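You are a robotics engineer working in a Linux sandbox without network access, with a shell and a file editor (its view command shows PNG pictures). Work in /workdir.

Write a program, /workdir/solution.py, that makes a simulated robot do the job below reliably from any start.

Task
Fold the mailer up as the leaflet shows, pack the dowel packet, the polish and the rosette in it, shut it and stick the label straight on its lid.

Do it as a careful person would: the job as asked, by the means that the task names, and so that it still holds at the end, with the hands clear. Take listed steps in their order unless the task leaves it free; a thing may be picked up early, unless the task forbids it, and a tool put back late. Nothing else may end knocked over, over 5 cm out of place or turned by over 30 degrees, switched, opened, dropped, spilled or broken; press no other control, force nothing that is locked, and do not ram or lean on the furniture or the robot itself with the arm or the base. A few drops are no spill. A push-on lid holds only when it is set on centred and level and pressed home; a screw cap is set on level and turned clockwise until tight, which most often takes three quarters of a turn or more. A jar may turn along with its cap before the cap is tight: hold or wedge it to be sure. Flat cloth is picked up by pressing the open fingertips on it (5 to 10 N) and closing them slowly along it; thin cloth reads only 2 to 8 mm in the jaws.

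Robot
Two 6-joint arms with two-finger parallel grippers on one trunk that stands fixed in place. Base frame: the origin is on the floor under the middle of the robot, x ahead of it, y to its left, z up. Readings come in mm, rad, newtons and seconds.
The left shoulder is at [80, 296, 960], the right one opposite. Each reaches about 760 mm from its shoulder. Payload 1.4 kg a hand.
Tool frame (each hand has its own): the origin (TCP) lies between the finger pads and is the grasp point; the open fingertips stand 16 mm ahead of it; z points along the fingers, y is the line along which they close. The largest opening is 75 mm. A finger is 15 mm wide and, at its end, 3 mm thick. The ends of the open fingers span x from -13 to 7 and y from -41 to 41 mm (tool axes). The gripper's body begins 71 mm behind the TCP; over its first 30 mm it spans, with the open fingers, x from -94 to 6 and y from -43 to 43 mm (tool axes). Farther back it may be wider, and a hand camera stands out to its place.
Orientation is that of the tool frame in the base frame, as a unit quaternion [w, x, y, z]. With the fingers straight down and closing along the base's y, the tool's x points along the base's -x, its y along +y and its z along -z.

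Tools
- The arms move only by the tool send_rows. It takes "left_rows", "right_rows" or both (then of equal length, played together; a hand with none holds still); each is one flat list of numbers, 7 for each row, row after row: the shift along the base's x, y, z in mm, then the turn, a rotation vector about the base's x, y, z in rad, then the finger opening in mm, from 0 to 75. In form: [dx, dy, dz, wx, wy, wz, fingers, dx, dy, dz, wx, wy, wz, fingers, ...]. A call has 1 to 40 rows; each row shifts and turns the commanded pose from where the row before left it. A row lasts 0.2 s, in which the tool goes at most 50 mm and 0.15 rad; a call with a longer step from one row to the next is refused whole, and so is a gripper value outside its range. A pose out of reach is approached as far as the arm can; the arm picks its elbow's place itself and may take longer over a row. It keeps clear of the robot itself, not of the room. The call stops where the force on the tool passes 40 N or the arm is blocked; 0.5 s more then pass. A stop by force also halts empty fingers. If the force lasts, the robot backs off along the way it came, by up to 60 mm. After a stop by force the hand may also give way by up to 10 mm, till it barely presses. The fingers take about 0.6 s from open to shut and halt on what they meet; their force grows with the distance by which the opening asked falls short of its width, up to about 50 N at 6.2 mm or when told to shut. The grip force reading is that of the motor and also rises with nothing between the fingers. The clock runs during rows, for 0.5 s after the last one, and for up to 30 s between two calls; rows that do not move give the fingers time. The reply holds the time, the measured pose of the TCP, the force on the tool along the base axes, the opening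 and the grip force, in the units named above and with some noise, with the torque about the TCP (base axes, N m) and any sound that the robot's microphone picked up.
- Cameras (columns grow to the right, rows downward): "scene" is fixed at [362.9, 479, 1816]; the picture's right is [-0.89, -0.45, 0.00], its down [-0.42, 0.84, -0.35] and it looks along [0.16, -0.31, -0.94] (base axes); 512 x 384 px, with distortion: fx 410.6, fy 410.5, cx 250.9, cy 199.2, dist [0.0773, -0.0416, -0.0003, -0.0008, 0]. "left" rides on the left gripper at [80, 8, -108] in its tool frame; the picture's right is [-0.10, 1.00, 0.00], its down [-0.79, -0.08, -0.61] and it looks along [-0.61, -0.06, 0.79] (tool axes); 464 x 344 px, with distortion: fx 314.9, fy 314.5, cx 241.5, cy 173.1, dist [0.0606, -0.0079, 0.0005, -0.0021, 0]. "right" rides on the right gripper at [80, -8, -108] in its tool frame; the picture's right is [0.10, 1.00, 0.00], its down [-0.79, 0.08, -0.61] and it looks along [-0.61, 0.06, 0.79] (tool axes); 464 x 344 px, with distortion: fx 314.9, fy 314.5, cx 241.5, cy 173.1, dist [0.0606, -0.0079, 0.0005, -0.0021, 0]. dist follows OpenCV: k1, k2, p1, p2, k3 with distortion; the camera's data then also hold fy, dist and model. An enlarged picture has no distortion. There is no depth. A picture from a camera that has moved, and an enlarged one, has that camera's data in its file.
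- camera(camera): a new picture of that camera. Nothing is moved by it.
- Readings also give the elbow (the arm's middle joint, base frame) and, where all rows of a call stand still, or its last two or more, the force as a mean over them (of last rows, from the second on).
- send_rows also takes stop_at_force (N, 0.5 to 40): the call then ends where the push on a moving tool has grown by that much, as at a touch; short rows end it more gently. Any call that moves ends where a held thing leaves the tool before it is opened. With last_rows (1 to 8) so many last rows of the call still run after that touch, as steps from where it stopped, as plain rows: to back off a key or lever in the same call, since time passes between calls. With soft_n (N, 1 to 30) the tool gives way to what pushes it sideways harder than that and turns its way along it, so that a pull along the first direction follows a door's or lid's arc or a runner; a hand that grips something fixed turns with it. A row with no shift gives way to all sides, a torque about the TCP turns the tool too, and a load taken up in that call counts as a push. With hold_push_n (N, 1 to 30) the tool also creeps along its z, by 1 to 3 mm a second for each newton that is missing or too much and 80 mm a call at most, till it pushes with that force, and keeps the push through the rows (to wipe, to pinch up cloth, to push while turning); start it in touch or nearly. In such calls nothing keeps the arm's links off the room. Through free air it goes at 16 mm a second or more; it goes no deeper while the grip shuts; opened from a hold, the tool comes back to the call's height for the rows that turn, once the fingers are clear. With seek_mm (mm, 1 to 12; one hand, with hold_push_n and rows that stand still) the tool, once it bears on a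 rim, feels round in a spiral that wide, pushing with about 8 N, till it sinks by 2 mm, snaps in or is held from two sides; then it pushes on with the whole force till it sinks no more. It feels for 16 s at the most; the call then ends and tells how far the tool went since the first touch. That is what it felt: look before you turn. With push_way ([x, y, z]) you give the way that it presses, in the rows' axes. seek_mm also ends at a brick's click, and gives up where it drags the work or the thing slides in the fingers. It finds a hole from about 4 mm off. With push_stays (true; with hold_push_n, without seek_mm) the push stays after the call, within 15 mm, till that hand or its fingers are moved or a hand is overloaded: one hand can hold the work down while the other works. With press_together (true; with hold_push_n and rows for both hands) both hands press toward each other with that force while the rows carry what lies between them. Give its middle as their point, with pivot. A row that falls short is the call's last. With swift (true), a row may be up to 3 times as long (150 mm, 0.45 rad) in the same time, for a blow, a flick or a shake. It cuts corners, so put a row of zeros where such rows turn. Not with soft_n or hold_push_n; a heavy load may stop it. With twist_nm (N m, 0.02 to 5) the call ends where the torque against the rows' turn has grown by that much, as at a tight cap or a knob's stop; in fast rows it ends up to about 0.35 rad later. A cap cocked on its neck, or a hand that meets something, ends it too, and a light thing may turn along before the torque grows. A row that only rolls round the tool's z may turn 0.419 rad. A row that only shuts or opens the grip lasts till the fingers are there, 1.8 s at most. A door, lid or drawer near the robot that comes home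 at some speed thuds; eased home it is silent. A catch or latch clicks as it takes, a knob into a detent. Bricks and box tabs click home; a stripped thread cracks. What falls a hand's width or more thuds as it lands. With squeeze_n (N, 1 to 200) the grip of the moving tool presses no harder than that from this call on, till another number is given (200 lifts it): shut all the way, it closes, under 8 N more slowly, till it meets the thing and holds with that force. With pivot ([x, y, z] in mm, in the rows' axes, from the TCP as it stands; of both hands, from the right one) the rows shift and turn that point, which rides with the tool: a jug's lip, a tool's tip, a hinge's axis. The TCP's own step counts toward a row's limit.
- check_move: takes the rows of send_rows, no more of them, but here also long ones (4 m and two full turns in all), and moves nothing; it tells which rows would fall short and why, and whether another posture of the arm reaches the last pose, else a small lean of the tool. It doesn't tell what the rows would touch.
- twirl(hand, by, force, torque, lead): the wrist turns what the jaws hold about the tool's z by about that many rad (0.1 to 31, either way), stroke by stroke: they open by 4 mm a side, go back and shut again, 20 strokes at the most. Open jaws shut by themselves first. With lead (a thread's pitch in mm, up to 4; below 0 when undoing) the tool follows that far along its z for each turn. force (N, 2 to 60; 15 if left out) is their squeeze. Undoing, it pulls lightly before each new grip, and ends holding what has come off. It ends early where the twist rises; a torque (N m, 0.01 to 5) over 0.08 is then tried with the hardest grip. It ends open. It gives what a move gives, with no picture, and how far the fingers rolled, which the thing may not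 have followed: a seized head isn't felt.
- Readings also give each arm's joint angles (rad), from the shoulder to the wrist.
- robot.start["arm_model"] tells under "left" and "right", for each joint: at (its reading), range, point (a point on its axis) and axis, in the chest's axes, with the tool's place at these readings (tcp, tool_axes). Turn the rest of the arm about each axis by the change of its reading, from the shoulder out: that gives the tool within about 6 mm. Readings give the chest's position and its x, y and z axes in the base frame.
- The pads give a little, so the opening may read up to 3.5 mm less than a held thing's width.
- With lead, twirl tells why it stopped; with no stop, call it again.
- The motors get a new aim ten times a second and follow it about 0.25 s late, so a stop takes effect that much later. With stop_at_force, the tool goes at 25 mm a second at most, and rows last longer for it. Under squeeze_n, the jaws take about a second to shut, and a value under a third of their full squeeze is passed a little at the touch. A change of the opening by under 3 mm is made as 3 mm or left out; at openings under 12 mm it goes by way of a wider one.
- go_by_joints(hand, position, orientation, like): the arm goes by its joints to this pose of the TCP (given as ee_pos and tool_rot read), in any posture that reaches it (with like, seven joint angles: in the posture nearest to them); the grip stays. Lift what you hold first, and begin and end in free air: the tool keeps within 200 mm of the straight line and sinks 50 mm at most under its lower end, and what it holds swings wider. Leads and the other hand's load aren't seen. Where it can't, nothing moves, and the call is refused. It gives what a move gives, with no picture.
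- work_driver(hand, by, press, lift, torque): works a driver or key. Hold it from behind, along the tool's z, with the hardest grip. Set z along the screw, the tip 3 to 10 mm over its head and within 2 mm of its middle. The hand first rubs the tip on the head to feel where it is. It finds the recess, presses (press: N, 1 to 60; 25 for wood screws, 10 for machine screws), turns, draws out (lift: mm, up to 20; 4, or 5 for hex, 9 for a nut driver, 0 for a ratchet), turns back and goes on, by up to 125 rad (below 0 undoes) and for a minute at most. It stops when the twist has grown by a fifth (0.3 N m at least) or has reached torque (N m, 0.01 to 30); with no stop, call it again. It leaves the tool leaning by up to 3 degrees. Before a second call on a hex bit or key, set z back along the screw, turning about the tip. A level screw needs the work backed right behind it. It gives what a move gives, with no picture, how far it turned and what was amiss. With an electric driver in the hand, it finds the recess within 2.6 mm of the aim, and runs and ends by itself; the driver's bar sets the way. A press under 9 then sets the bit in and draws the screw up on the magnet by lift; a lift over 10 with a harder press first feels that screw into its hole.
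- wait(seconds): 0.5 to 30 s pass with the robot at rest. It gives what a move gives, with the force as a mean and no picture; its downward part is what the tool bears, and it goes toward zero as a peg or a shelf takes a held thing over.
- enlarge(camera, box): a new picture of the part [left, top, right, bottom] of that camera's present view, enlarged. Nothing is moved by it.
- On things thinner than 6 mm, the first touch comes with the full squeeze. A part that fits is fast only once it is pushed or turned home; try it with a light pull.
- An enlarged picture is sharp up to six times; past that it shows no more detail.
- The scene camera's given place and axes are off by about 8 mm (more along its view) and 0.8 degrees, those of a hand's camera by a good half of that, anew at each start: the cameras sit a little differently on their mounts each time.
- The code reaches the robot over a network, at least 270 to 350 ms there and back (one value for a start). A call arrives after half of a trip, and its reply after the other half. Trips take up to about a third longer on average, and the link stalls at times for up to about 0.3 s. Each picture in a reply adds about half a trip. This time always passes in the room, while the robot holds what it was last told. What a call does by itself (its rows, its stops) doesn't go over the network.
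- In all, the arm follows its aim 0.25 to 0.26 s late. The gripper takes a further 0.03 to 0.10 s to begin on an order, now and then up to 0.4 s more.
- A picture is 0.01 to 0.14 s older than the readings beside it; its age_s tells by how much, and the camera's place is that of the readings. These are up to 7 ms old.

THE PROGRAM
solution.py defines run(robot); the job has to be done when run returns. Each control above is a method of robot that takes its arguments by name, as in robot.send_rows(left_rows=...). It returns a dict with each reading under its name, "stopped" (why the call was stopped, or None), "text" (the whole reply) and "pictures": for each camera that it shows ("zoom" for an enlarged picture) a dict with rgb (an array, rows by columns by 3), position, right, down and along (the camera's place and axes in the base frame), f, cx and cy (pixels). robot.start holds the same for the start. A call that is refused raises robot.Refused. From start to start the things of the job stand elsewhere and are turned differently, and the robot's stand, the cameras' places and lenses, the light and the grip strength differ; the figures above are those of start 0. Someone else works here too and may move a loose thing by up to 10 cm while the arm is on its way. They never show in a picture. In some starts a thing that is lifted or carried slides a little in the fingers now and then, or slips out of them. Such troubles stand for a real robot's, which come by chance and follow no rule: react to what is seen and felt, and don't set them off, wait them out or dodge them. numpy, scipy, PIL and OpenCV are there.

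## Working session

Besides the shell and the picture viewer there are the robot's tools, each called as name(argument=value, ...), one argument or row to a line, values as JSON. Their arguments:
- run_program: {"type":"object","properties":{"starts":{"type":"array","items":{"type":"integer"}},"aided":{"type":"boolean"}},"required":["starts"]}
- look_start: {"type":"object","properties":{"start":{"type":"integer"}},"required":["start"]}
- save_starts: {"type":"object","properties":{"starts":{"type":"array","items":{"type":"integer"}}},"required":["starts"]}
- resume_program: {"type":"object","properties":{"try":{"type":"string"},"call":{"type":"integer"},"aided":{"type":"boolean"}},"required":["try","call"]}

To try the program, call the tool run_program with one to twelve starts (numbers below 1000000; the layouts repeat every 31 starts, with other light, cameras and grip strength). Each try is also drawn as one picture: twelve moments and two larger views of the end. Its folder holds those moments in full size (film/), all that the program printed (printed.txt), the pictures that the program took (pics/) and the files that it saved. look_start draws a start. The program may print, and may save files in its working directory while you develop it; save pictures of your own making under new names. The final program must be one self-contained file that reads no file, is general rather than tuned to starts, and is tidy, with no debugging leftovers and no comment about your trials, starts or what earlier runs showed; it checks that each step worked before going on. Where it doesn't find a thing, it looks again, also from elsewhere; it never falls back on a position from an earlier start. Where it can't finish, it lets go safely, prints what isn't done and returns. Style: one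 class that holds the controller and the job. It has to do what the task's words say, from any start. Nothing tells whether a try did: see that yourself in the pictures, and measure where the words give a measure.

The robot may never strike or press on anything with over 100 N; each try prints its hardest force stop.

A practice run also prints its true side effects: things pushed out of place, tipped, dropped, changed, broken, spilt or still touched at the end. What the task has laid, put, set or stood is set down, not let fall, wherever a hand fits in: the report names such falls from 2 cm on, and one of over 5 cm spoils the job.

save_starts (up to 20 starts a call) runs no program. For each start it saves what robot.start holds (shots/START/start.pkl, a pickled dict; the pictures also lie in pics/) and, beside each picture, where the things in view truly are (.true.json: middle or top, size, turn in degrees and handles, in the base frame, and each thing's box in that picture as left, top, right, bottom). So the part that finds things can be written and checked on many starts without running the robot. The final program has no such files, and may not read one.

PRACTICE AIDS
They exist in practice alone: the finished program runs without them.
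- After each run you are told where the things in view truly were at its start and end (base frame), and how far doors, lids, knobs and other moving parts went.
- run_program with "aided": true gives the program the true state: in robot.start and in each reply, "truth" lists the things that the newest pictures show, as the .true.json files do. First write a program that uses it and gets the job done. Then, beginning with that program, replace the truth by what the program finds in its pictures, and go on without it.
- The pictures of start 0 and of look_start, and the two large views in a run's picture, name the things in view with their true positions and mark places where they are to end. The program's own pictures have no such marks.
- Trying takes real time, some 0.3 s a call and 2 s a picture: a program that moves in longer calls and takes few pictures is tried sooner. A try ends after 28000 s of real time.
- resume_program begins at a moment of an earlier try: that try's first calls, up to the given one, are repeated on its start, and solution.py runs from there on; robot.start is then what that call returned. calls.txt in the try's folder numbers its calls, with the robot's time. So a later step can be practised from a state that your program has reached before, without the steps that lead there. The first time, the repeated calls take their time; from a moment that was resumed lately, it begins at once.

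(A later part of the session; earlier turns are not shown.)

```bash
cd /workdir/dev; cat src/30_vision.py src/45_inspect.py
```

```text
    # ---------------------------------------------------------------- pictures

    def camera_pose(self, hand, q, fix=None):
        fix = self.fix[hand] if fix is None else fix
        tip, R, _ = self.true_pose(hand, q, fix)
        place, axes = self.mount[hand]
        return tip + R @ (place + fix[12:15] - TIP), R @ axes @ exp(fix[15:18])

    def scene_pose(self, fix=None):
        fix = self.scene_fix if fix is None else fix
        return self.lens["scene"]["position"] + fix[:3], camera_axes(self.lens["scene"]) @ exp(fix[3:])

    def look(self, hand=None, box=None):
        """A picture of a hand's camera or the scene's, with its calibrated pose and the parts that the robot hides."""
        name = hand or "scene"
        if box is None:
            pic = self.call("camera", camera=name)["pictures"][name]
        else:
            pic = self.call("enlarge", camera=name, box=[int(v) for v in box])["pictures"]["zoom"]
        pic["hand"], pic["q"] = hand, hand and self.links(hand)
        pic["at"], pic["R"] = self.camera_pose(hand, pic["q"]) if hand else self.scene_pose()
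        pic["hidden"], pic["doubt"] = self.robot_mask(pic), (2.5, 0.008) if hand else (0.1, 1e-4)
        rgb = cv2.GaussianBlur(pic["rgb"].astype(np.float32), (0, 0), 0.7)
        pic["warmth"], pic["light"] = 1.25 * rgb[..., 0] - rgb[..., 2], 100 * np.log(rgb.mean(2) + 20)
        return pic

    def zoom(self, point, width):
        """An enlarged scene picture that spans about this many mm round a point."""
        lens, (at, R) = self.lens["scene"], self.scene_pose()
        size = np.array(lens["rgb"].shape[1::-1])
        half = size * np.clip(width * lens["f"] / np.linalg.norm(point - at) / size[0], 1 / 6, 1) / 2
        middle = np.clip(pixel((point - at) @ R, lens), half, size - half)
        return self.look(box=[*(middle - half), *(middle + half)])

    def robot_mask(self, pic):
        mask, own = np.zeros(pic["rgb"].shape[:2], np.uint8), pic["hand"]
        if own:
            fix, (place, axes) = self.fix[own], self.mount[own]
            profile = [(-8, 3, 17), (-28, 7, -11), (-53, 19, -41), (-92, 27, -58), (-92, 27, -65)]
            for s, pair in product((1, -1), zip(profile, profile[1:])):
                corners = [(x, s * (self.width(own) / 2 + y), z) for back, thick, z in pair
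                           for x in (6, back) for y in (0, thick)]
                uv = pixel((corners - place - fix[12:15]) @ axes @ exp(fix[15:18]), pic)
                cv2.fillConvexPoly(mask, cv2.convexHull(uv.astype(np.int32)), 1)
            mask[int(pic["cy"] + 0.37 * pic["f"]):] = 1
            mask = cv2.dilate(mask, disc(7 if own in self.apex else 15))
        for hand in SIDES.keys() - {own}:
            d = (self.balls(hand, self.links(hand), self.width(hand)) - pic["at"]) @ pic["R"]
            for point, radius in zip(d, RADII + 6):
                if point[2] > 0.5 * np.linalg.norm(point):
                    size = pic["f"] * radius * np.linalg.norm(point) / point[2] ** 2
                    cv2.circle(mask, tuple(int(v) for v in pixel(point, pic)), int(size), 1, -1)
        return mask

    def outline(self, pic, eye, R, frames):
        """The card's edges in view: panels, points, pixels, ways along and out in the picture, and their kinds."""
        axes, shifts = (np.array(part)[OWNER] for part in zip(*frames.values()))
        P, N = np.einsum("nij,nj->ni", axes, RIM) + shifts, np.einsum("nij,nj->ni", axes, OUTWARD)
        sight = unit(eye - P)
        face = axes[..., 2] * np.sign(dot(sight, axes[..., 2]))[:, None]
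        depth, cut_face = (P - eye) @ R[:, 2], CUT * np.maximum(dot(sight, N), 0)
        fluted = (np.abs(OUTWARD[:, 1]) > 0.75) & (CARD * cut_face * pic["f"] > 1.5 * depth)
        P = P + CARD / 2 * face * np.where(fluted, 0, np.where(cut_face > 0, -1, 1))[:, None]
        uv = pixel((P - eye) @ R, pic)
        k = np.flatnonzero((depth > 30) & (sample(pic["hidden"], uv, 1) == 0) & (CUT | (dot(sight, face) > 0.12)))
        first, far = cast(eye, P[k] - 0.5 * N[k] - eye, frames)
        k = k[(first == OWNER[k]) | ((far - 1) * depth[k] > -2)]
        d, uv, face, N = (P[k] - eye) @ R, uv[k], face[k], N[k]
        along = pixel(d + cross(N, face) @ R, pic) - uv
        out = unit(along[:, ::-1] * [1, -1] + 1e-9)
        beyond = np.where((dot(sight[k], face) > 0.2)[:, None], N, -face)
        out *= np.sign(dot(pixel(d + beyond @ R, pic) - uv, out))[:, None]
        behind, far = cast(eye, rays(uv + out * 1.3 * pic["f"] / d[:, 2:], {**pic, "R": R}), frames)
        gap = far - np.linalg.norm(d, axis=1)
        slant = np.abs(dot(face, np.array([axes[:, 2] for axes, _ in frames.values()])[behind]))
        kind = np.where(fluted[k], FLUTES, np.where(behind < 0, BARE, SHADE))
        seen = (kind != SHADE) | (behind != OWNER[k]) & ((gap > 10) | CUT[k] & (gap > -4) & (slant < 0.9))
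        return dict(panel=OWNER[k][seen], point=P[k][seen], uv=uv[seen], along=along[seen], out=out[seen], kind=kind[seen])

    @staticmethod
    def evidence(pic, edges, reach):
        """How clearly the picture shows each edge at offsets across its expected place; 1 is just enough."""
        offsets = np.arange(-reach - 1, reach + 1.01, 0.5)
        across = edges["uv"][:, None] + offsets[:, None] * edges["out"][:, None]
        bare, shade, flutes = (edges["kind"] == kind for kind in (BARE, SHADE, FLUTES))
        found = np.zeros((len(across), len(offsets) - 4))
        warmth, light = sample(pic["warmth"], across[bare], np.nan), sample(pic["light"], across[shade], np.nan)
        found[bare], found[shade] = (warmth[:, :-4] - warmth[:, 4:]) / 10, np.abs(light[:, :-4] - light[:, 4:]) / 6
        along = np.arange(-4.5, 4.6, 1.5)[:, None, None, None] * edges["along"][flutes, None]
        light = sample(pic["light"], across[flutes] + along, np.nan)
        ripple = np.nan_to_num(np.sqrt(np.mean(np.diff(light, 2, axis=0) ** 2, 0)))
        found[flutes] = uniform_filter1d(ripple, 5, axis=1)[:, 2:-2] / 6
        return offsets[2:-2], np.nan_to_num(found) * (sample(pic["hidden"], across[:, 2:-2], 1) == 0)

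    def fit_edges(self, pics, reaches, shift=(0, 0), hinges=None, start=None):
        """Fit the mailer's place, some folds and the cameras' poses to pictures, each within its spread."""
        hinges, start = hinges or {}, start or dict(place=self.place, angles=self.angles)
        n = 3 + len(hinges)
        spread = np.r_[shift[0], shift[0], shift[1], list(hinges.values()),
                       np.repeat([pic["doubt"] for pic in pics], 3)] + 1e-6
        x = np.zeros(len(spread))
        x[n:n + len(start.get("mounts", ()))] = start.get("mounts", ())

        def state():
            M, origin = box_frame(start["place"] + x[:3])
            folds = {name: start["angles"][name] + a for name, a in zip(hinges, x[3:])}
            return start["place"] + x[:3], {**start["angles"], **folds}, [
                ((pic["at"] + pic["R"] @ own[:3] - origin) @ M, M.T @ pic["R"] @ exp(own[3:]))
                for pic, own in zip(pics, x[n:].reshape(-1, 6))]

        for reach in reaches:
            (place, angles, cameras), rows = state(), []
            frames = panel_frames(angles)
            for i, (pic, (eye, R)) in enumerate(zip(pics, cameras)):
                edges = self.outline(pic, eye, R, frames)
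                offsets, clear = self.evidence(pic, edges, reach)
                j = np.argmax(np.minimum(clear, 3 + clear / 4) * np.exp(-0.5 * (offsets / reach) ** 2), 1)
                j = j.clip(1, len(offsets) - 2)
                a, b, c = (clear[np.arange(len(j)), j + step] for step in (-1, 0, 1))
                offset = offsets[j] + 0.5 * np.clip(0.5 * (a - c) / np.minimum(a - 2 * b + c, -1e-3), -1, 1)
                P, d = edges["point"], (edges["point"] - eye) @ R
                moves = [*(box_frame(place)[0][:2] @ R), np.radians(cross(Z, P)) @ R]
                for name in hinges:
                    axes, t = frames[name]
                    swing = cross(axes @ PANELS[name]["axis"], P - axes @ PANELS[name]["hinge"] - t)
                    moves.append(np.radians(swing) @ R * RIDES[name][edges["panel"], None])
                moves += [-axis for axis in (X, Y, Z)] + [-cross(axis, d) for axis in (X, Y, Z)]
                J = np.zeros((len(P), len(x)))
                J[:, np.r_[:n, n + 6 * i:n + 6 * i + 6]] = np.stack(
                    [dot(pixel(d + 1e-5 * move, pic) - edges["uv"], edges["out"]) / 1e-5 for move in moves], 1)
                weight = (b > 1) * np.where(edges["kind"] == SHADE, 0.08, 0.25)
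                rows.append((J, offset, weight, np.maximum(1.2, 0.8 * pic["f"] / d[:, 2]), edges["panel"], b))
            J, offset, weight, leeway, panel, clear = (np.concatenate(part) for part in zip(*rows))
            change = np.zeros(len(x))
            for _ in range(6):
                w = weight / (1 + ((offset - J @ change) / max(0.5, reach / 5)) ** 2) / max(0.5, reach / 3) ** 2
                H = J.T @ (J * w[:, None])
                change = np.linalg.solve(H + np.diag(spread ** -2), J.T @ (w * offset) - x * spread ** -2)
            x += change
        place, angles, cameras = state()
        return dict(place=place, angles=angles, cameras=cameras, mounts=x[n:], H=H, panel=panel,
                    spread=dict(zip(hinges, np.sqrt(np.diag(np.linalg.inv(H + np.diag(spread ** -2))))[3:])),
                    hit=np.clip(clear - 0.5, 0, 1) * (np.abs(offset - J @ change) < leeway))

    # ---------------------------------------------------------------- calibration

    def sight(self, pic):
        """Add a picture of the flat blank to the calibration's data."""
        fit = self.fit_edges([{**pic, "doubt": (20, 0.08)}], (30, 20, 12, 8, 5, 3, 2, 2))
        if fit["hit"].sum() < max(50, (0.7 if pic["hand"] else 0.4) * len(fit["hit"])):
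            return False
        slack, (eye, R) = np.repeat((0.5, 0.002) if pic["hand"] else (0.1, 1e-4), 3), fit["cameras"][0]
        spread = np.linalg.inv(fit["H"][3:, 3:] + np.diag(np.repeat((1e-3, 10.0), 3))) + np.diag(slack ** 2)
        self.sightings.append(dict(hand=pic["hand"], q=pic["q"], eye=eye, R=R,
                                   weight=np.linalg.cholesky(np.linalg.inv(spread)).T))
        return True

    def find_apexes(self, hand, pics):
        """The two fingertips' pixels, from pictures in which card lies behind them."""
        image = np.max([pic["warmth"] for pic in pics], 0)
        place, axes = self.mount[hand]
        found = []
        for s in (1, -1):
            point = vec(4, s * (self.width(hand) / 2 + 1.3), 16)
            u, v = pixel((point - place) @ axes, self.lens[hand]).astype(int)
            patch = cv2.resize(image[v - 30:v + 40, u - 30:u + 30], None, fx=4, fy=4, interpolation=cv2.INTER_CUBIC)
            dark = (patch < np.percentile(patch, [3, 60]).mean()).astype(np.uint8)
            _, labels, stats, _ = cv2.connectedComponentsWithStats(dark)
            ys, xs = np.nonzero(labels == 1 + np.argmax(stats[1:, cv2.CC_STAT_AREA]))
            top = ys < ys.min() + 10
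            if ys.min() == 0 or np.ptp(xs[top]) > 50:
                return
            found.append((point, vec(u - 30 + (xs[top].mean() + 0.5) / 4 - 0.5, v - 30 + ys.min() / 4 - 0.5)))
        self.apex[hand] = found

    def calibrate(self):
        """Fit both arms' errors, the cameras' mounts and the blank's place to all sightings."""
        n = len(ARM_ERRORS)
        scale = np.r_[ARM_ERRORS, ARM_ERRORS, [9.0] * 3, [0.012] * 3, 100, 100, 30]
        usual = np.r_[ARM_USUAL, ARM_USUAL, np.zeros(6), self.place]

        def split(y):
            x = usual + y * scale
            return {"left": x[:n], "right": x[n:2 * n]}, x[2 * n:-3], x[-3:]

        def misfit(y):
            fixes, scene_fix, place = split(y)
            (M, origin), out = box_frame(place), [y]
            for s in self.sightings:
                at, R = self.camera_pose(s["hand"], s["q"], fixes[s["hand"]]) if s["hand"] else self.scene_pose(scene_fix)
                e = s["weight"] @ np.r_[((at - origin) @ M - s["eye"]) @ s["R"], log(s["R"].T @ M.T @ R)]
                out.append(e / (1 + e @ e / 30) ** 0.25)
            for hand, found in self.apex.items():
                for point, uv in found:
                    d = (point - self.mount[hand][0] - fixes[hand][12:15]) @ self.mount[hand][1] @ exp(fixes[hand][15:18])
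                    out.append((pixel(d, self.lens[hand]) - uv) / 0.4)
            return np.concatenate(out)

        start = (np.r_[self.fix["left"], self.fix["right"], self.scene_fix, self.place] - usual) / scale
        fit = least_squares(misfit, start, max_nfev=8, xtol=1e-3, ftol=1e-3)
        self.fix, self.scene_fix, self.place = split(fit.x)
        return fit.cost

    def views(self, hand, target, spread, distances, count=4000):
        """Random postures whose camera looks at about a point: joint angles, camera places and axes."""
        place, axes = self.mount[hand]
        Rs = leaning(self.rng, 55, count)
        gaze = Rs @ axes @ unit(vec(0, -0.22, 1))
        eyes = target + self.rng.uniform(-spread, spread, (count, 3)) * [1, 1, 0]
        eyes -= gaze * self.rng.uniform(*distances, (count, 1))
        q, slack = self.solve(hand, eyes - Rs @ (place - TIP), Rs)
        k = np.flatnonzero((slack > 0.2) & (gaze[:, 2] < -0.5))
        k = k[self.gaps(self.balls(hand, q[k], self.grip[hand]), *self.surroundings(hand)).min(1) > 35]
        return q[k], eyes[k], Rs[k] @ axes

    def in_view(self, hand, points, eyes, Rs):
        """Which points fall into the part of the picture that is free of the fingers, for each of the views."""
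        lens = self.lens[hand]
        d = (points - eyes[:, None]) @ Rs
        uv = pixel(d, lens)
        return (d[..., 2] > 60) & (uv > 10).all(-1) & (uv < (2 * lens["cx"] - 20, 1.1 * lens["cy"])).all(-1)

    def survey(self, hand, count=10):
        """Photograph the flat blank from varied postures of this hand, and calibrate."""
        M, origin = box_frame(self.place)
        rim = np.concatenate([panel["rim"][::3] for panel in PANELS.values()]) @ M.T + origin
        q, eyes, Rs = self.views(hand, origin + M @ BALANCE, 90, (230, 400))
        seen = self.in_view(hand, rim, eyes, Rs) & (np.linalg.norm(rim - eyes[:, None], axis=-1) < 480)
        shares = seen.mean(1) * (Rs[:, 2, 2] < -0.6)
        k = np.flatnonzero(shares > min(0.3, 0.5 * shares.max()))[:8 * count]
        if len(k) < count:
            raise Failure(f"the {hand} camera cannot see the blank")
        q, scale, chosen = q[k], vec(2, 2, 1, 1, 1, 0.6), [np.argmax(shares[k])]
        while len(chosen) < count:
            chosen.append(np.argmax(cdist(q * scale, q[chosen] * scale).min(1)))
        pics, good = [], 0
        while chosen:
            nearest = min(chosen, key=lambda i: np.abs(q[i] - self.aim[hand]).max()) if pics else chosen[0]
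            chosen.remove(nearest)
            self.travel(hand, q[nearest], 75)
            pics.append(self.look(hand))
            good += self.sight(pics[-1])
            if len(pics) in (1, 3):
                self.calibrate()
        self.find_apexes(hand, pics)
        cost = self.calibrate()
        return good, cost

    # ---------------------------------------------------------------- inspecting the folds

    def likeness(self, pics, fit):
        """How well a fit explains the pictures' edges and their card-coloured parts."""
        total, frames = (fit["hit"] - 0.5).sum(), panel_frames(fit["angles"])
        for pic, (eye, R) in zip(pics, fit["cameras"]):
            if "card" not in pic:
                uv = np.argwhere(pic["hidden"][::7, ::7] == 0)[:, ::-1] * 7.0
                _, red, yellow = self.tints(pic)
                card = np.clip(np.minimum(red / 0.08, yellow / 0.12), 0, 1)
                pic["card"] = rays(uv, pic) @ pic["R"], sample(card, uv) - 0.5
            total += 0.6 * pic["card"][1][cast(eye, pic["card"][0] @ R.T, frames)[0] >= 0].sum()
        return total

    def match(self, pics, starts, names):
        """The fit that explains the pictures best; where a panel fits badly, its crease is tried at other angles."""
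        def attempt(start, reaches, shift):
            caught = {f"{side} {end} ear" for side in SIDES for end in ("front", "back")
                      if start["angles"][f"{side} outer wall"] > 75}
            hinges = {name: 5 for name in NAMES[1:] if name in names or abs(start["angles"][name]) > 3}
            fit = self.fit_edges(pics, reaches, shift, {n: s for n, s in hinges.items() if n not in caught}, start)
            return {**fit, "score": self.likeness(pics, fit)}

        best = max((attempt(start, (16, 10, 6, 3, 2), (6, 2)) for start in starts), key=lambda fit: fit["score"])
        for name in NAMES[1:] * 2:
            own, carried = best["hit"][best["panel"] == NAMES.index(name)], best["hit"][RIDES[name][best["panel"]]]
            if all(hits.sum() >= 0.6 * len(hits) - 1 for hits in (own, carried)) and (len(own) > 5 or name not in names):
                continue
            lever = ((RIM[RIDES[name][OWNER]] - PANELS[name]["hinge"]) @ PANELS[name]["out"]).max()
            angles = np.arange(-12 * name.endswith("ear"), 116, np.clip(1100 / lever, 7, 16))
            fits = [attempt({**best, "angles": {**best["angles"], name: a}}, (9, 3), (1, 0.3)) for a in angles]
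            fit = attempt(max(fits, key=lambda fit: fit["score"]), (9, 5, 3, 2), (3, 1))
            if fit["score"] > best["score"] + 3:
                best = fit
        return attempt(best, (3, 2), (3, 1))

    def viewpoints(self, names):
        """Hands and postures from which these flaps show their angles well, the best first."""
        M, origin = box_frame(self.place)
        frames, groups = panel_frames(self.angles), {True: [], False: []}
        for name, (R, t) in frames.items():
            rim = PANELS[name]["rim"][::3] @ R.T + t
            groups[bool(set(PANELS[name]["chain"]) & set(names))].append(np.c_[rim, np.tile(R[:, 2], (len(rim), 1))])
        anchor = np.concatenate(groups[False])
        flaps, found = np.concatenate(groups[True] or [anchor]), []
        liking = (0, 1, 1, 0.3) if names else (0, 0.5, 0.9, 1)
        for hand in SIDES:
            q, eyes, Rs = self.views(hand, origin + M @ flaps[:, :3].mean(0), 40, (250, 430), 2000)
            eyes, Rs = (eyes - origin) @ M, M.T @ Rs
            sights = flaps[:, :3] - eyes[:, None]
            facing = np.abs(dot(unit(sights), flaps[:, 3:]))
            worth = self.in_view(hand, flaps[:, :3], eyes, Rs) * np.interp(facing, (0.2, 0.4, 0.75, 1), liking)
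            worth *= np.interp(np.linalg.norm(sights, axis=-1), (250, 500), (1, 0.4))
            worth *= (0.3 + np.minimum(self.in_view(hand, anchor[:, :3], eyes, Rs).mean(1), 0.7))[:, None]
            for i in np.argsort(-worth.mean(1))[:25]:
                clear = cast(eyes[i], sights[i], frames)[1] > 0.96
                found.append(((worth[i] * clear).mean() - 0.03 * np.abs(q[i] - self.aim[hand]).max(), hand, q[i]))
        return [view[1:] for view in sorted(found, key=lambda view: -view[0])]

    def inspect(self, *outcomes):
        """Find the mailer's place and folds, from above and if need be with a hand's camera; outcomes are guesses."""
        names, tried = list({name for outcome in outcomes for name in outcome}), []
        starts = [dict(place=self.place, angles={**self.angles, **outcome}) for outcome in (*outcomes, {})]
        self.park(*SIDES)
        pics = [self.zoom(box_frame(self.place)[1] + 30 * Z, 560)]
        fit = max((self.fit_edges(pics, (16, 10, 6, 3, 2), (8, 3), start=start) for start in starts),
                  key=lambda fit: fit["hit"].sum())
        if fit["hit"].mean() < 0.4:
            found = self.find_blank(self.zoom(box_frame(self.place)[1], 900), np.arange(-48, 49, 4) + self.place[2])
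            if found is not None:
                starts += [{**start, "place": found} for start in starts]
                pics = [self.zoom(box_frame(found)[1] + 30 * Z, 560)]
        while True:
            fit = self.match(pics, starts, names)
            doubtful = [name for name in names if fit["spread"].get(name, 0) > 2 or fit["angles"][name] < 25 and not tried
                        or fit["hit"][RIDES[name][fit["panel"]]].sum() < 0.5 * RIDES[name][fit["panel"]].sum()]
            self.note("match", len(pics), fit["hit"].mean() * 100, fit["score"], doubtful)
            if fit["hit"].mean() > 0.5:
                self.place, self.angles = fit["place"], fit["angles"]
                if not doubtful or len(tried) == 2:
                    return
            if len(tried) == 4 or not self.look_over(doubtful, tried):
                if fit["hit"].mean() > 0.5:
                    return
                raise Failure("the mailer cannot be made out")
            pics.append(self.look(tried[-1][0]))
            starts = [fit] + [{**start, "place": self.place} for start in starts[:len(outcomes) + 1]]

    def look_over(self, names, tried):
        """Take a hand's camera to a view of these flaps that is not among those tried."""
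        for hand, q in self.viewpoints(names):
            if not any(hand == other and np.abs(q - done).max() < 0.4 for other, done in tried):
                try:
                    self.park(OTHER[hand])
                    self.travel(hand, q, 75)
                except Failure:
                    continue
                tried.append((hand, q))
                return True
        return False

    def refine(self, hand):
        """Till a hand is parked, correct its calibration by how its own camera sees the mailer."""
        pic = self.look(hand)
        fit = self.fit_edges([pic], (14, 9, 6, 4, 3, 2))
        (eye, R), (M, origin), tip = fit["cameras"][0], box_frame(self.place), self.pose(hand)[0]
        error = origin + M @ (eye + R @ ((tip - pic["at"]) @ pic["R"])) - tip
        self.note("refine", hand, error @ M, fit["hit"].sum(), len(fit["hit"]))
        if fit["hit"].sum() > max(20, 0.55 * len(fit["hit"])) and np.linalg.norm(error) < 9:
            self.fix[hand][6:9] += error
            self.corrected[hand] += error
```

```bash
cd /workdir/dev; cat src/40_find.py wrap.py exp.py dry.py off.py ed.py; cat ../solution.py; cat build.sh f.sh r.sh
```

```text
    # ---------------------------------------------------------------- finding things

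    def tints(self, pic):
        """How much lighter, redder and yellower than the table each pixel is."""
        tone = np.log(cv2.GaussianBlur(pic["rgb"].astype(np.float32), (0, 0), 0.7) + 12)
        zone = GRID[::4, ::4]
        zone = zone[(np.abs(zone[..., 0] - max(self.edge, 330) - 170) < 160) & (np.abs(zone[..., 1] - 100) < 500)]
        uv = project(zone, pic)
        u, v = uv[(sample(pic["hidden"], uv, 1) == 0) & ((zone - pic["at"]) @ pic["R"][:, 2] > 50)].astype(int).T
        tones = tone[v, u] if len(u) > 20 else tone[pic["hidden"] == 0]
        r, g, b = np.moveaxis(tone - np.median(tones[tones.mean(1) <= np.percentile(tones.mean(1), 60)], 0), -1, 0)
        return (r + g + b) / 3, r - g, g - b

    def find_blank(self, pic, yaws=range(-180, 180, 4)):
        """The mailer's place, by its shape among all that is coloured like card."""
        _, red, yellow = self.tints(pic)
        card = np.clip(np.minimum(red / 0.08, yellow / 0.12), 0, 1) - 0.5
        view = sample(card * (pic["hidden"] == 0), project(GRID, pic)).astype(np.float32)
        points, best = card_points(self.angles) - BALANCE, (-1, None)
        sight = (MIDDLE if self.place is None else box_frame(self.place)[1]) - pic["at"]
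        for yaw in yaws:
            shape, turned = np.zeros((161, 161), np.uint8), points @ turn(Z, yaw).T
            shape[tuple(np.round(80 + (turned - np.outer(turned[:, 2], sight / sight[2]))[:, :2] / CELL).astype(int).T)] = 1
            shape = cv2.morphologyEx(shape, cv2.MORPH_CLOSE, disc(2))
            kernel = 2.5 * shape - 1.5 * cv2.dilate(shape, disc(5))
            scores = cv2.filter2D(view, -1, kernel / np.abs(kernel).sum(), borderType=cv2.BORDER_CONSTANT)
            if scores.max() > best[0]:
                middle = GRID.reshape(-1, 3)[scores.argmax()] - turn(Z, yaw) @ BALANCE
                best = scores.max(), vec(middle[0], middle[1], yaw)
        return best[1] if best[0] > 0.2 else None

    def card_mask(self, pic):
        M, origin = box_frame(self.place)
        mask = np.zeros(pic["hidden"].shape, np.uint8)
        for name, (R, t) in panel_frames(self.angles).items():
            points = (PANELS[name]["rim"] @ R.T + t) @ M.T + origin
            points = points[(points - pic["at"]) @ pic["R"][:, 2] > 30]
            if len(points) > 2:
                cv2.fillConvexPoly(mask, hull(project(points, pic)).astype(np.int32), 1)
        return cv2.dilate(mask, disc(int(8 * pic["f"] / np.linalg.norm(origin - pic["at"])) + 1))

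    def find_table(self, pic):
        """The table's front edge and its right end: the first long straight steps out from the blank."""
        light, red, yellow = self.tints(pic)
        plain = (np.hypot(red, yellow) < 0.2) & (pic["hidden"] == 0) & (self.card_mask(pic) == 0)
        view = sample(np.where(plain, light, np.nan), project(GRID, pic), np.nan)

        def first_step(rows, start):
            steps = np.ma.masked_invalid(rows[:-3] - rows[3:])
            sizes = np.where(steps.count(1) > 15, np.ma.median(np.abs(steps), 1).filled(0), 0)[:start]
            found = np.flatnonzero(sizes > 0.12)
            low = max(found[-1] - 5, 0) if len(found) else 0
            return low + np.argmax(sizes[low:low + 6]) + 1.5

        M, origin = box_frame(self.place)
        row, column = ((origin + M @ BALANCE - GRID[0, 0])[:2] / CELL).astype(int)
        front = first_step(view[:, 110:320], row)
        end = first_step(view[int(front) + 5:int(front) + 130].T, column - 60)
        self.edge, self.end = GRID[0, 0, :2] + CELL * vec(front, end)

    def find_label(self, pic):
        """The label's middle and the heading of its free end, where the barcode is; None if it is not in view."""
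        light, red, yellow = self.tints(pic)
        paper = (light > 0.55) & (np.hypot(red, yellow) < 0.2) & (pic["hidden"] == 0)
        best = (12, None)
        for contour in blobs(paper):
            points = hull(on_plane(hull(contour), pic, TABLE + FEEDER[2])[:, :2])
            middle, size, yaw = cv2.minAreaRect(points)
            misfit = np.linalg.norm(np.sort(size) - LABEL) + 50 * (1 - cv2.contourArea(points) / (np.prod(size) + 1))
            if misfit < best[0] and middle[0] > self.edge - 30:
                best = misfit, (vec(*middle, TABLE + FEEDER[2]), yaw + 90 * (size[0] < size[1]))
        if best[1] is None:
            return None
        middle, yaw = best[1]
        strip = block(26 * X, (20, 36, 0))[:, :2]
        ends = [sample(light, project(np.c_[strip, 0 * strip[:, 0]] @ turn(Z, a).T + middle, pic)).mean()
                for a in (yaw, yaw + 180)]
        return middle, wrap(yaw + 180 * np.argmin(ends))

    def find_things(self, pic):
        """The things to pack that lie on the table in this picture, by their colours and outlines."""
        light, red, yellow = self.tints(pic)
        free = (pic["hidden"] == 0) & (self.card_mask(pic) == 0)
        found = {}
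        for contour in blobs(((red + yellow > 0.16) | (light > 0.55)) & free):
            seen, inside = hull(contour), filled(light.shape, contour)
            middle = on_plane(np.argwhere(filled(light.shape, seen)).mean(0)[::-1], pic, TABLE + 9.5)
            coloured = inside & (red + yellow > 0.16)
            if not (self.edge < middle[0] < 850 and middle[1] > self.end and coloured.sum() > 0.3 * inside.sum()):
                continue
            hue = np.degrees(np.arctan2(yellow[coloured].mean(), red[coloured].mean()))
            white = (inside & (light > 0.8) & (red + yellow < 0.35)).sum() / inside.sum()
            name = "polish" if hue < 25 else "dowel packet" if hue > 66 or white > 0.15 else "rosette"
            for yaw in range(0, 180, 3) if THINGS[name][1] else [0]:
                points = block(middle, THINGS[name], yaw)
                model = hull(project(points, pic))
                shared = cv2.intersectConvexConvex(seen, model)[0]
                match = shared / (cv2.contourArea(seen) + cv2.contourArea(model) - shared)
                if match > found.get(name, {}).get("match", 0.6):
                    found[name] = dict(match=match, middle=middle, yaw=yaw, points=points, hue=hue, white=white)
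        return found

    def find_clutter(self, pic):
        """Points over all else that stands on the table; what is large may be as tall as its outline allows."""
        light, red, yellow = self.tints(pic)
        known = self.card_mask(pic) | pic["hidden"]
        for points in [thing["points"] for thing in self.things.values()] + [self.feeder] * (len(self.feeder) > 0):
            known |= cv2.dilate(filled(known.shape, hull(project(points, pic))).astype(np.uint8), disc(3))
        mask = (((np.hypot(red, yellow) > 0.15) | (light > 0.5)) & (known == 0)).astype(np.uint8)
        mask = cv2.morphologyEx(cv2.morphologyEx(mask, cv2.MORPH_CLOSE, disc(2)), cv2.MORPH_OPEN, disc(1))
        view = (sample(mask, project(GRID, pic)) > 0) & (GRID[..., 0] > self.edge + 12) & (GRID[..., 1] > self.end + 12)
        points = [np.zeros((0, 3))]
        for contour in blobs(view):
            column = GRID[::3, ::3][cv2.dilate(filled(view.shape, contour).astype(np.uint8), disc(1))[::3, ::3] > 0]
            points += [column + 10 * Z, column + 25 * Z]
            for z in range(40, 400, 15) if len(column) > 80 else ():
                column = column[sample(cv2.dilate(mask, disc(3)), project(column + z * Z, pic), 1) > 0]
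                points.append(column + z * Z)
        self.clutter = np.concatenate(points)
        self.map_room()

    def note_label(self, found):
        self.label = found
        self.feeder = block(found[0] - 43 * turn(Z, found[1]) @ X, FEEDER, found[1])
        self.feeder = np.r_[self.feeder, block(found[0], (*LABEL[::-1], 0), found[1]) + FEEDER[2] * Z]
import pickle,json,sys,os,time,traceback,glob,subprocess
from job import *
def fmt(x):
    if isinstance(x,(np.ndarray,float,np.floating)): return np.round(x,1).tolist()
    return x
LOC={'mailer':(0,0),'mailer back wall':(0,78.2),'mailer front wall':(0,-77.8),'mailer lid':(0,154.4)}
for s_,n_ in((1,'right'),(-1,'left')):
    for k_,v_ in{'back ear':(112,76.7),'front ear':(112.2,-76.6),'inner wall':(178.8,0),'outer wall':(120,0),'wall top':(149.8,0),'lid wing':(101,155.4)}.items():LOC[f'mailer {n_} {k_}']=(s_*v_[0],v_[1])
def truepose(T):
    T=[t for t in T if t['name'] in LOC and t['centre'][2]<743]
    a=np.array([complex(*LOC[t['name']]) for t in T]);b=np.array([complex(*t['centre'][:2]) for t in T])
    z=((b-b.mean())*np.conj(a-a.mean())).sum();z/=abs(z);o=b.mean()-z*a.mean();return vec(o.real,o.imag,np.degrees(np.angle(z)))
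STD={'time','chest position','chest axes'}|{h+'_'+k for h in SIDES for k in('ee_pos','tool_rot','wrist_force','moment','gripper_width','grip_force','joint angles','elbow')}
def short(n): return ''.join(w[0] for w in n.split())
def pname(t): return t['name'][7:].replace('lid wing','wing').replace('lid tuck','tuck').replace('tuck flap','tuck')
def upgrade(s):
    for k,v in dict(away=['right','left'],corrected={h:0*Z for h in SIDES},best=dict(s.angles)).items(): s.__dict__.setdefault(k,v)
class Dev(MailerJob):
    def __init__(s,robot,resume=None):
        f=open('log.txt','w')
        if resume:
            s.__dict__.update(pickle.load(open(glob.glob(f'/workdir/runs/{resume[0]}*/st_{resume[1]}.pkl')[0],'rb')));s.robot=robot
            if s.feeder is None: s.feeder=np.zeros((0,3))
            s.map_room();upgrade(s)
            if 'friction' not in s.__dict__: s.friction={h:FRICTION.copy() for h in SIDES};s.doubt={h:np.diag(DOUBT**2) for h in SIDES}
        else:
            s.n=0;s.truth={};s.fresh=[];super().__init__(robot);s.upd(robot.start)
        s.f=f;s.keep=True
    def upd(s,r):
        if r.get('truth'): s.fresh=[t['name'] for t in r['truth']]
        for t in r.get('truth') or []: s.truth[t['name']]=t
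    def say(s,*a): print(f'[{s.n}]',*map(fmt,a),file=s.f,flush=True)
    note=say
    def mark(s,name=''):
        pickle.dump({k:v for k,v in s.__dict__.items() if k not in('robot','f','room')},open(f'st_{s.n}.pkl','wb'));s.say('MARK',name,'t',s.now['time'])
    def call(s,name,**k):
        before={h:s.joints(h) for h in SIDES};r=super().call(name,**k);s.n+=1;s.upd(r)
        if name=='send_rows' and getattr(s,'verbose',0):
            for h in SIDES:
                if h+'_rows' in k:
                    D=lambda a:' '.join(f'{v:5.2f}' for v in np.degrees(a));q=s.joints(h);M,o=box_frame(s.place)
                    s.say(h[0],len(k[h+'_rows'])//7,'dq',D(q-before[h]),'| lag',D(s.command[h]-q),'| e',D(s.aim[h]-s.links(h)),'| w',D(s.friction[h]),(s.pose(h)[0]-s.goal(h)[0])@M)
        if r.get('stopped'): s.say('STOPPED',r['stopped'])
        for l in r['text'].split('\n'):
            if name=='send_rows' and l.split(':')[0] not in STD and 'joints allow' not in l and 'mean force' not in l and 'stops so far' not in l and 'stopped in' not in l: s.say('TEXT',l[:300])
        return r
    def play(s,plans,**k):
        s.lastplan=[a for a,_ in list(plans.values())[0]]
        return super().play(plans,**k)
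    def look(s,hand=None,box=None):
        pic=super().look(hand,box)
        if s.keep:
            name=f"p{s.n:04d}{(hand or 's')[0]}"
            cv2.imwrite(name+'.png',pic['rgb'][:,:,::-1])
            d={k:v for k,v in pic.items() if k not in('rgb','warmth','light','hidden')}
            d.update(hidden=cv2.imencode('.png',pic['hidden'])[1],truth={n:s.truth[n] for n in s.fresh},place=s.place,angles=dict(s.angles),poses={h:(*s.pose(h),s.width(h),s.links(h)) for h in SIDES})
            pickle.dump(d,open(name+'.pic','wb'))
        return pic
    def tang(s):
        return ' '.join(short(pname(t))+'='+str(int(t['now'])) for t in s.truth.values() if t.get('now') and t['name'] in s.fresh)
    def take_truth(s):
        for t in s.truth.values():
            if 'now' in t and pname(t) in s.angles and t['name'] in s.fresh: s.angles[pname(t)]=float(t['now'])
    def st(s,h,tag=''):
        p,R=s.pose(h);g,G=s.goal(h);M,o=box_frame(s.place)
        s.say(tag,h[0],'tipM',(p-o)@M,'err',(p-g)@M,'rerr',np.degrees(np.linalg.norm(log(R@G.T))),'F',s.force(h)@M,'g',s.width(h))
    def tq(s,h,tag=''):
        q=s.joints(h);p,R,pts,ax=s.forward(h,q);J=np.vstack([cross(ax,p-pts).T/1000,ax.T]);t=-J.T@np.r_[s.force(h),s.now[h+'_moment']];lag=s.command[h]-q
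        s.say(tag,h[0],'lag',np.degrees(lag),'tq',np.round(t,2).tolist(),'K',(t/lag).round().tolist(),'F',s.force(h))
    def W(s,p,R=None,g=None,F=None):
        M,o=box_frame(s.place)
        return (None if p is None else o+M@vec(*p),None if R is None else M@R,g,None if F is None else M@vec(*F))
    def snap(s,name='',p=(0,0,20),w=420):
        pic=s.zoom(s.W(p)[0],w);t=s.truth.get('mailer inside');s.say(name,s.tang(),'| in',t and (t.get('top'),t['yaw']));return pic
    def watch(s):
        if getattr(s,'watching',0): s.peek('')
    def peek(s,tag='peek'):
        if getattr(s,'peeking',1): s.snap(tag,w=520,p=(0,30,30))
    def check(s,*outcomes):
        t=time.process_time();s.inspect(*outcomes);s.say('seen',s.place,' '.join(f'{short(n)}={a:.0f}' for n,a in s.angles.items() if abs(a)>.5),'| true',s.tang(),s.tplace(),round(time.process_time()-t,1))
    def tplace(s):
        t=s.truth.get('mailer inside');m=s.truth.get('mailer');return t and (t.get('top') or t.get('centre'),t['yaw']),m and (m['centre'],m['yaw'])
def loadpic(f):
    d=pickle.load(open(f[:-4]+'.pic','rb'));d['rgb']=cv2.imread(f[:-4]+'.png')[:,:,::-1].copy();d['hidden']=cv2.imdecode(d['hidden'],0)
    rgb=cv2.GaussianBlur(d['rgb'].astype(np.float32),(0,0),.7);d['warmth']=1.25*rgb[...,0]-rgb[...,2];d['light']=100*np.log(rgb.mean(2)+20)
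    return d
def loadstate(run,n):
    s=Dev.__new__(Dev);s.__dict__.update(pickle.load(open(glob.glob(f'/workdir/runs/{run}*/st_{n}.pkl')[0],'rb')));s.f=sys.stdout;upgrade(s);s.map_room();return s

from wrap import *
def load(b,h):
    J=b.true_pose(h,b.joints(h))[2][:3];t=STIFFNESS*(b.command[h]-b.joints(h)-b.way[h]*FRICTION);w=1/(STIFFNESS*FRICTION)
    return np.linalg.lstsq(J.T*w[:,None],t*w,rcond=None)[0]@box_frame(b.place)[0]
def slide_to(b,target):
    target=vec(*target)
    for _ in range(4):
        places,costs,first_leg=b.routes()
        off=np.c_[places[:,:2]-target[:2],3*wrap(places[:,2]-target[2])]
        leg=first_leg(np.linalg.norm(off,axis=1).argmin());b.note('leg',leg and (leg[0],leg[1]['tip'].round(),len(leg[2]),leg[2][-1].round()))
        if leg is None: break
        b.slide(*leg);b.check()
        if np.linalg.norm(np.r_[b.place[:2]-target[:2],3*wrap(b.place[2]-target[2])])<20: break
    b.mark('slid')
def nudge(b,name,top,reach=42,across=None):
    panel=PANELS[name];angles=b.angles;rest=angles[name]
    def script(across,tilt,lean,flip):
        way=[];point=(panel['hinge']+across*panel['axis']+reach*panel['out'])*[1,1,0]
        R=pusher(-panel['out'],tilt,lean,flip)
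        for a in np.linspace(rest-5,top,5):
            tip,normal=touching({**angles,name:a},name,point,R,0);way.append(stop(tip,R,0,{name:a},.5*normal))
        out=way[0]['tip']+10*panel['out']
        return [stop(out-45*R[:,2],R),stop(out,R)]+way
    ch=[(abs(lean)/10,across,tilt,lean,flip) for across,tilt,lean,flip in product((-70,-40,0,40,70),(15,30,45),(-50,-35,-15,0,15,35,50),(1,-1))]
    return b.lay_out(angles,script,ch,b.base_area()+b.side_areas(angles))
def nudge(b,name,top):
    angles=b.angles;rest=angles[name]
    def script(side,tilt,lean,flip):
        s=SIDES[side];way=[];point=vec(s*108,165,0)
        R=pusher(-Y,tilt,-s*lean,flip)
        for a in np.linspace(rest-3,top,6):
            tip,normal=touching({**angles,name:a},side+' wing',point,R,0);way.append(stop(tip,R,0,{name:a},.2*normal))
        out=way[0]['tip']+10*Y
        return [stop(out-45*R[:,2],R),stop(out,R)]+way
    ch=[(abs(lean-50)/10,side,tilt,lean,flip) for side,tilt,lean,flip in product(SIDES,(-10,5,15,30),(30,45,60,75),(1,-1))]
    return b.lay_out(angles,script,ch,b.base_area()+b.side_areas(angles))
def do(b,work,action,aim={},name=''):
    plan=b.choose(work,b.place);b.carry_out(plan,action);b.angles={**b.angles,**aim};b.check([dict(aim)]);b.mark(name)
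"""kinematic dry run"""
from off import *
class Dry(MailerJob):
    def __init__(s,b,quiet=True):
        s.__dict__.update(b.__dict__);s.__dict__.pop('note',0);s.quiet=quiet;s.rows=0;s.legs=0;s.w={h:0. for h in SIDES};s.lines=[]
    def note(s,*a):
        if not s.quiet: print('   ',*map(fmt,a),flush=True)
    say=note
    def mark(s,*a):pass
    def st(s,*a):pass
    def watch(s):pass
    def peek(s,*a):pass
    def joints(s,h): return s.aim[h] if h in s.aim else super().joints(h)
    def links(s,h): return s.joints(h)
    def width(s,h): return 13.4 if 16<s.grip[h]<19 else max(s.grip[h],2.)
    def play(s,plans,**k):
        for h,p in plans.items(): s.grip[h]=p[-1][1];s.command[h]=p[-1][0]
        s.rows+=max(map(len,plans.values()))+5
        return dict(stopped=None,text='')
    def learn_friction(s,*a):pass
    def look(s,*a):pass
    def zoom(s,*a):pass
    def refine(s,*a):pass
    def check(s,*a):
        s.park(*SIDES);s.angles={**s.angles,**(a[0] if a else {})}
    def slide(s,*a): s.legs+=1;super().slide(*a)
    def carry_out(s,plan,action):
        s.lines.append(f"{plan['hand'][0]} {plan['score']:.0f}");super().carry_out(plan,action)
def whole(b,steps=99):
    t=time.time()
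    try:
        for _ in range(steps):
            legs=b.legs;name=b.fold_once()
            if not name: break
            print(f'  {short(name)}:{b.lines[-1]}'+(f' @{b.legs-legs}{b.place.round().astype(int).tolist()}' if b.legs>legs else ''),end='',flush=True)
    except Failure as e: print(' FAIL',e,traceback.format_exc() if not b.quiet else [f.name for f in traceback.extract_tb(e.__traceback__)][1:],end='')
    print(f'  | {b.rows*.2:.0f}s cpu {time.time()-t:.0f}')
if __name__=='__main__':
    for a in sys.argv[1:]:
        print(a,end=' ')
        if ':' in a: r,n=a.split(':');whole(Dry(loadstate(r,int(n)),quiet=False))
        else: whole(Dry(world(int(a))))
from wrap import *
class Fake:
    class Refused(Exception): pass
    def __init__(s,i): s.start=pickle.load(open(f'/workdir/shots/{i}/start.pkl','rb'))
    def camera(s,camera): return dict(pictures={camera:dict(s.start['pictures'][camera])})
    def enlarge(s,camera,box):
        p=dict(s.start['pictures'][camera]);p['rgb']=p['rgb'];return dict(pictures={'zoom':p})
def fake(i):
    b=MailerJob(Fake(i));T=json.load(open(glob.glob(f'/workdir/shots/{i}/pics/*scene*.true.json')[0]))
    return b,{t['name']:t for t in (T if isinstance(T,list) else T['things'])}
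def sheet(ims,n,name='a'):
    ims=list(ims)
    while len(ims)%n: ims.append(ims[0]*0)
    cv2.imwrite(f'/workdir/pics/{name}.png',np.vstack([np.hstack(ims[i:i+n]) for i in range(0,len(ims),n)]))
LAY=pickle.load(open('/workdir/dev/layouts.pkl','rb'))
def world(i):
    b,T=fake(i);L=LAY[i];b.place=L['place'].copy();b.edge=L['edge'];b.end=L['end'];c=L['clutter'];b.clutter=c[(c[:,0]>b.edge+360)|((c[:,1]>380)&(c[:,2]<770)&(c[:,0]>b.edge+120))]
    b.note=lambda *a:print('   ',*map(fmt,a))
    if 'label' in T: b.note_label((vec(*T['label']['centre']),T['label']['yaw']-90))
    else: b.note_label((vec(T['label feeder']['centre'][0]-43,T['label feeder']['centre'][1],815),180))
    b.things={n:dict(middle=vec(*T[n]['centre']),yaw=T[n]['yaw'],points=block(T[n]['centre'],THINGS[n],T[n]['yaw'])) for n in THINGS if n in T}
    b.map_room();return b
def diag(b,w,place,room=None,top=3):
    M,o=box_frame(place)
    for hand in SIDES:
        q,sl=b.solve(hand,o+w['tip']@M.T,M@w['R']);balls=b.balls(hand,q,w['opening'])
        G=np.stack([b.gaps(balls[:,i],c,place,touch=TOUCH) for i,c in enumerate(w['cards'])],1)
        sp=np.minimum(G.min((1,2)),80*sl.min(1)-2.6)
        for i in np.argsort(-sp)[:top]:
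            s_,k=np.unravel_index(G[i].argmin(),G[i].shape);lo,hi=b.chain[hand]['range'].T;j=sl[i].argmin()
            print(hand,i,w.get('settings',[0]*999)[i],'gap',G[i].min().round(1),'stop',s_,'ball',k,HAND[k].tolist() if k<len(HAND) else ARM[k-len(HAND)],'at',((balls[i,s_,k]-o)@M).round(),'slack',sl[i].min().round(2),'stop',j,'joint',np.minimum(q[i,j]-lo,hi-q[i,j]).argmin())
        if w['holds']: print('  holds for',OTHER[hand],len(b.rate(OTHER[hand],w['holds'],place)[0]),'of',len(w['holds']['tip']))
def diag2(b,work,place,top=4):
    holds=work['holds'];M,origin=box_frame(place)
    for hand in SIDES:
        k,spare,balls=b.rate(hand,work,place)
        if not len(k): continue
        j,free,others=b.rate(OTHER[hand],holds,place)
        if not len(j): continue
        for i in np.argsort(-(np.minimum(spare,15)-work['cost'][k]))[:top]:
            path,radii=balls[i].reshape(-1,3),np.tile(RADII,len(balls[i]))
            D=(cdist(others[:,0].reshape(-1,3),path)-radii).reshape(len(j),len(RADII),-1)-RADII[None,:,None]
            ap=D.min((1,2));n=ap.argmax();a,c=np.unravel_index(D[n].argmin(),D[n].shape)
            press=needed_press(holds['tip'][j,0],work['tip'][k[i]],work['force'][k[i]])
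            print(hand,work['settings'][k[i]],'apart',ap[n].round(1),'holder ball',a,'worker stop,ball',divmod(c,len(RADII)),'press',press[n].round(1),press.min().round(1),holds['tip'][j[n],0].round(),holds['R'][j[n],0][:,2].round(2))
import re
def sub(f,a,b,n=1):
    p='/workdir/dev/src/'+f if not f.startswith('/') else f;s=open(p).read()
    assert s.count(a)>=1,('missing',f,a[:60])
    assert n==0 or s.count(a)==n,('count',s.count(a),a[:60])
    open(p,'w').write(s.replace(a,b))
def fn(f,name,new):
    """replace a whole method/function (with decorators) by new text"""
    p='/workdir/dev/src/'+f;s=open(p).read()
    m=re.search(r'^( *)(@staticmethod\n *)?def '+name+r'\(',s,re.M);assert m,name
    ind=m.group(1);rest=s[m.end():]
    e=re.search(r'\n+(?='+(ind+r'(def |@|# -)' if ind else r'\S')+')',rest)
    end=m.end()+(e.start() if e else len(rest.rstrip('\n')))
    if not new.strip(): s=s[:m.start()].rstrip('\n')+s[end:]
    else: s=s[:m.start()]+new.strip('\n')+s[end:]
    open(p,'w').write(s)
def add(f,new):
    p='/workdir/dev/src/'+f;s=open(p).read() if __import__('os').path.exists(p) else ''
    open(p,'w').write(s.rstrip('\n')+('\n\n' if s else '\n')+new.strip('\n')+'\n')
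import sys; sys.path.insert(0,'/workdir/dev')
from exp import *
def run(robot):
    b=Dev(robot,('067',1030));b.watching=1
    try:
        b.carry_out(b.choose(b.roll_work(b.angles,'right'),b.place),b.roll);b.mark('rolled')
        b.check({'right outer wall':90,'right wall top':90,'right inner wall':90});b.mark('seen')
    except Exception: b.say(traceback.format_exc())
#!/bin/sh
cat /workdir/dev/src/*.py > /workdir/dev/job.py
#!/bin/sh
# compact log
sh /workdir/dev/l.sh "$1" ${2:-200} | sed 's/| in.*//; s/ rerr [0-9.]*//; s/ plan \[/ p[/; s/ extra \[/ x[/; s/  */ /g'
#!/bin/sh
cd /workdir/dev; PYTHONPATH=$PYTHONPATH:/workdir/dev exec python3 "$@"
```

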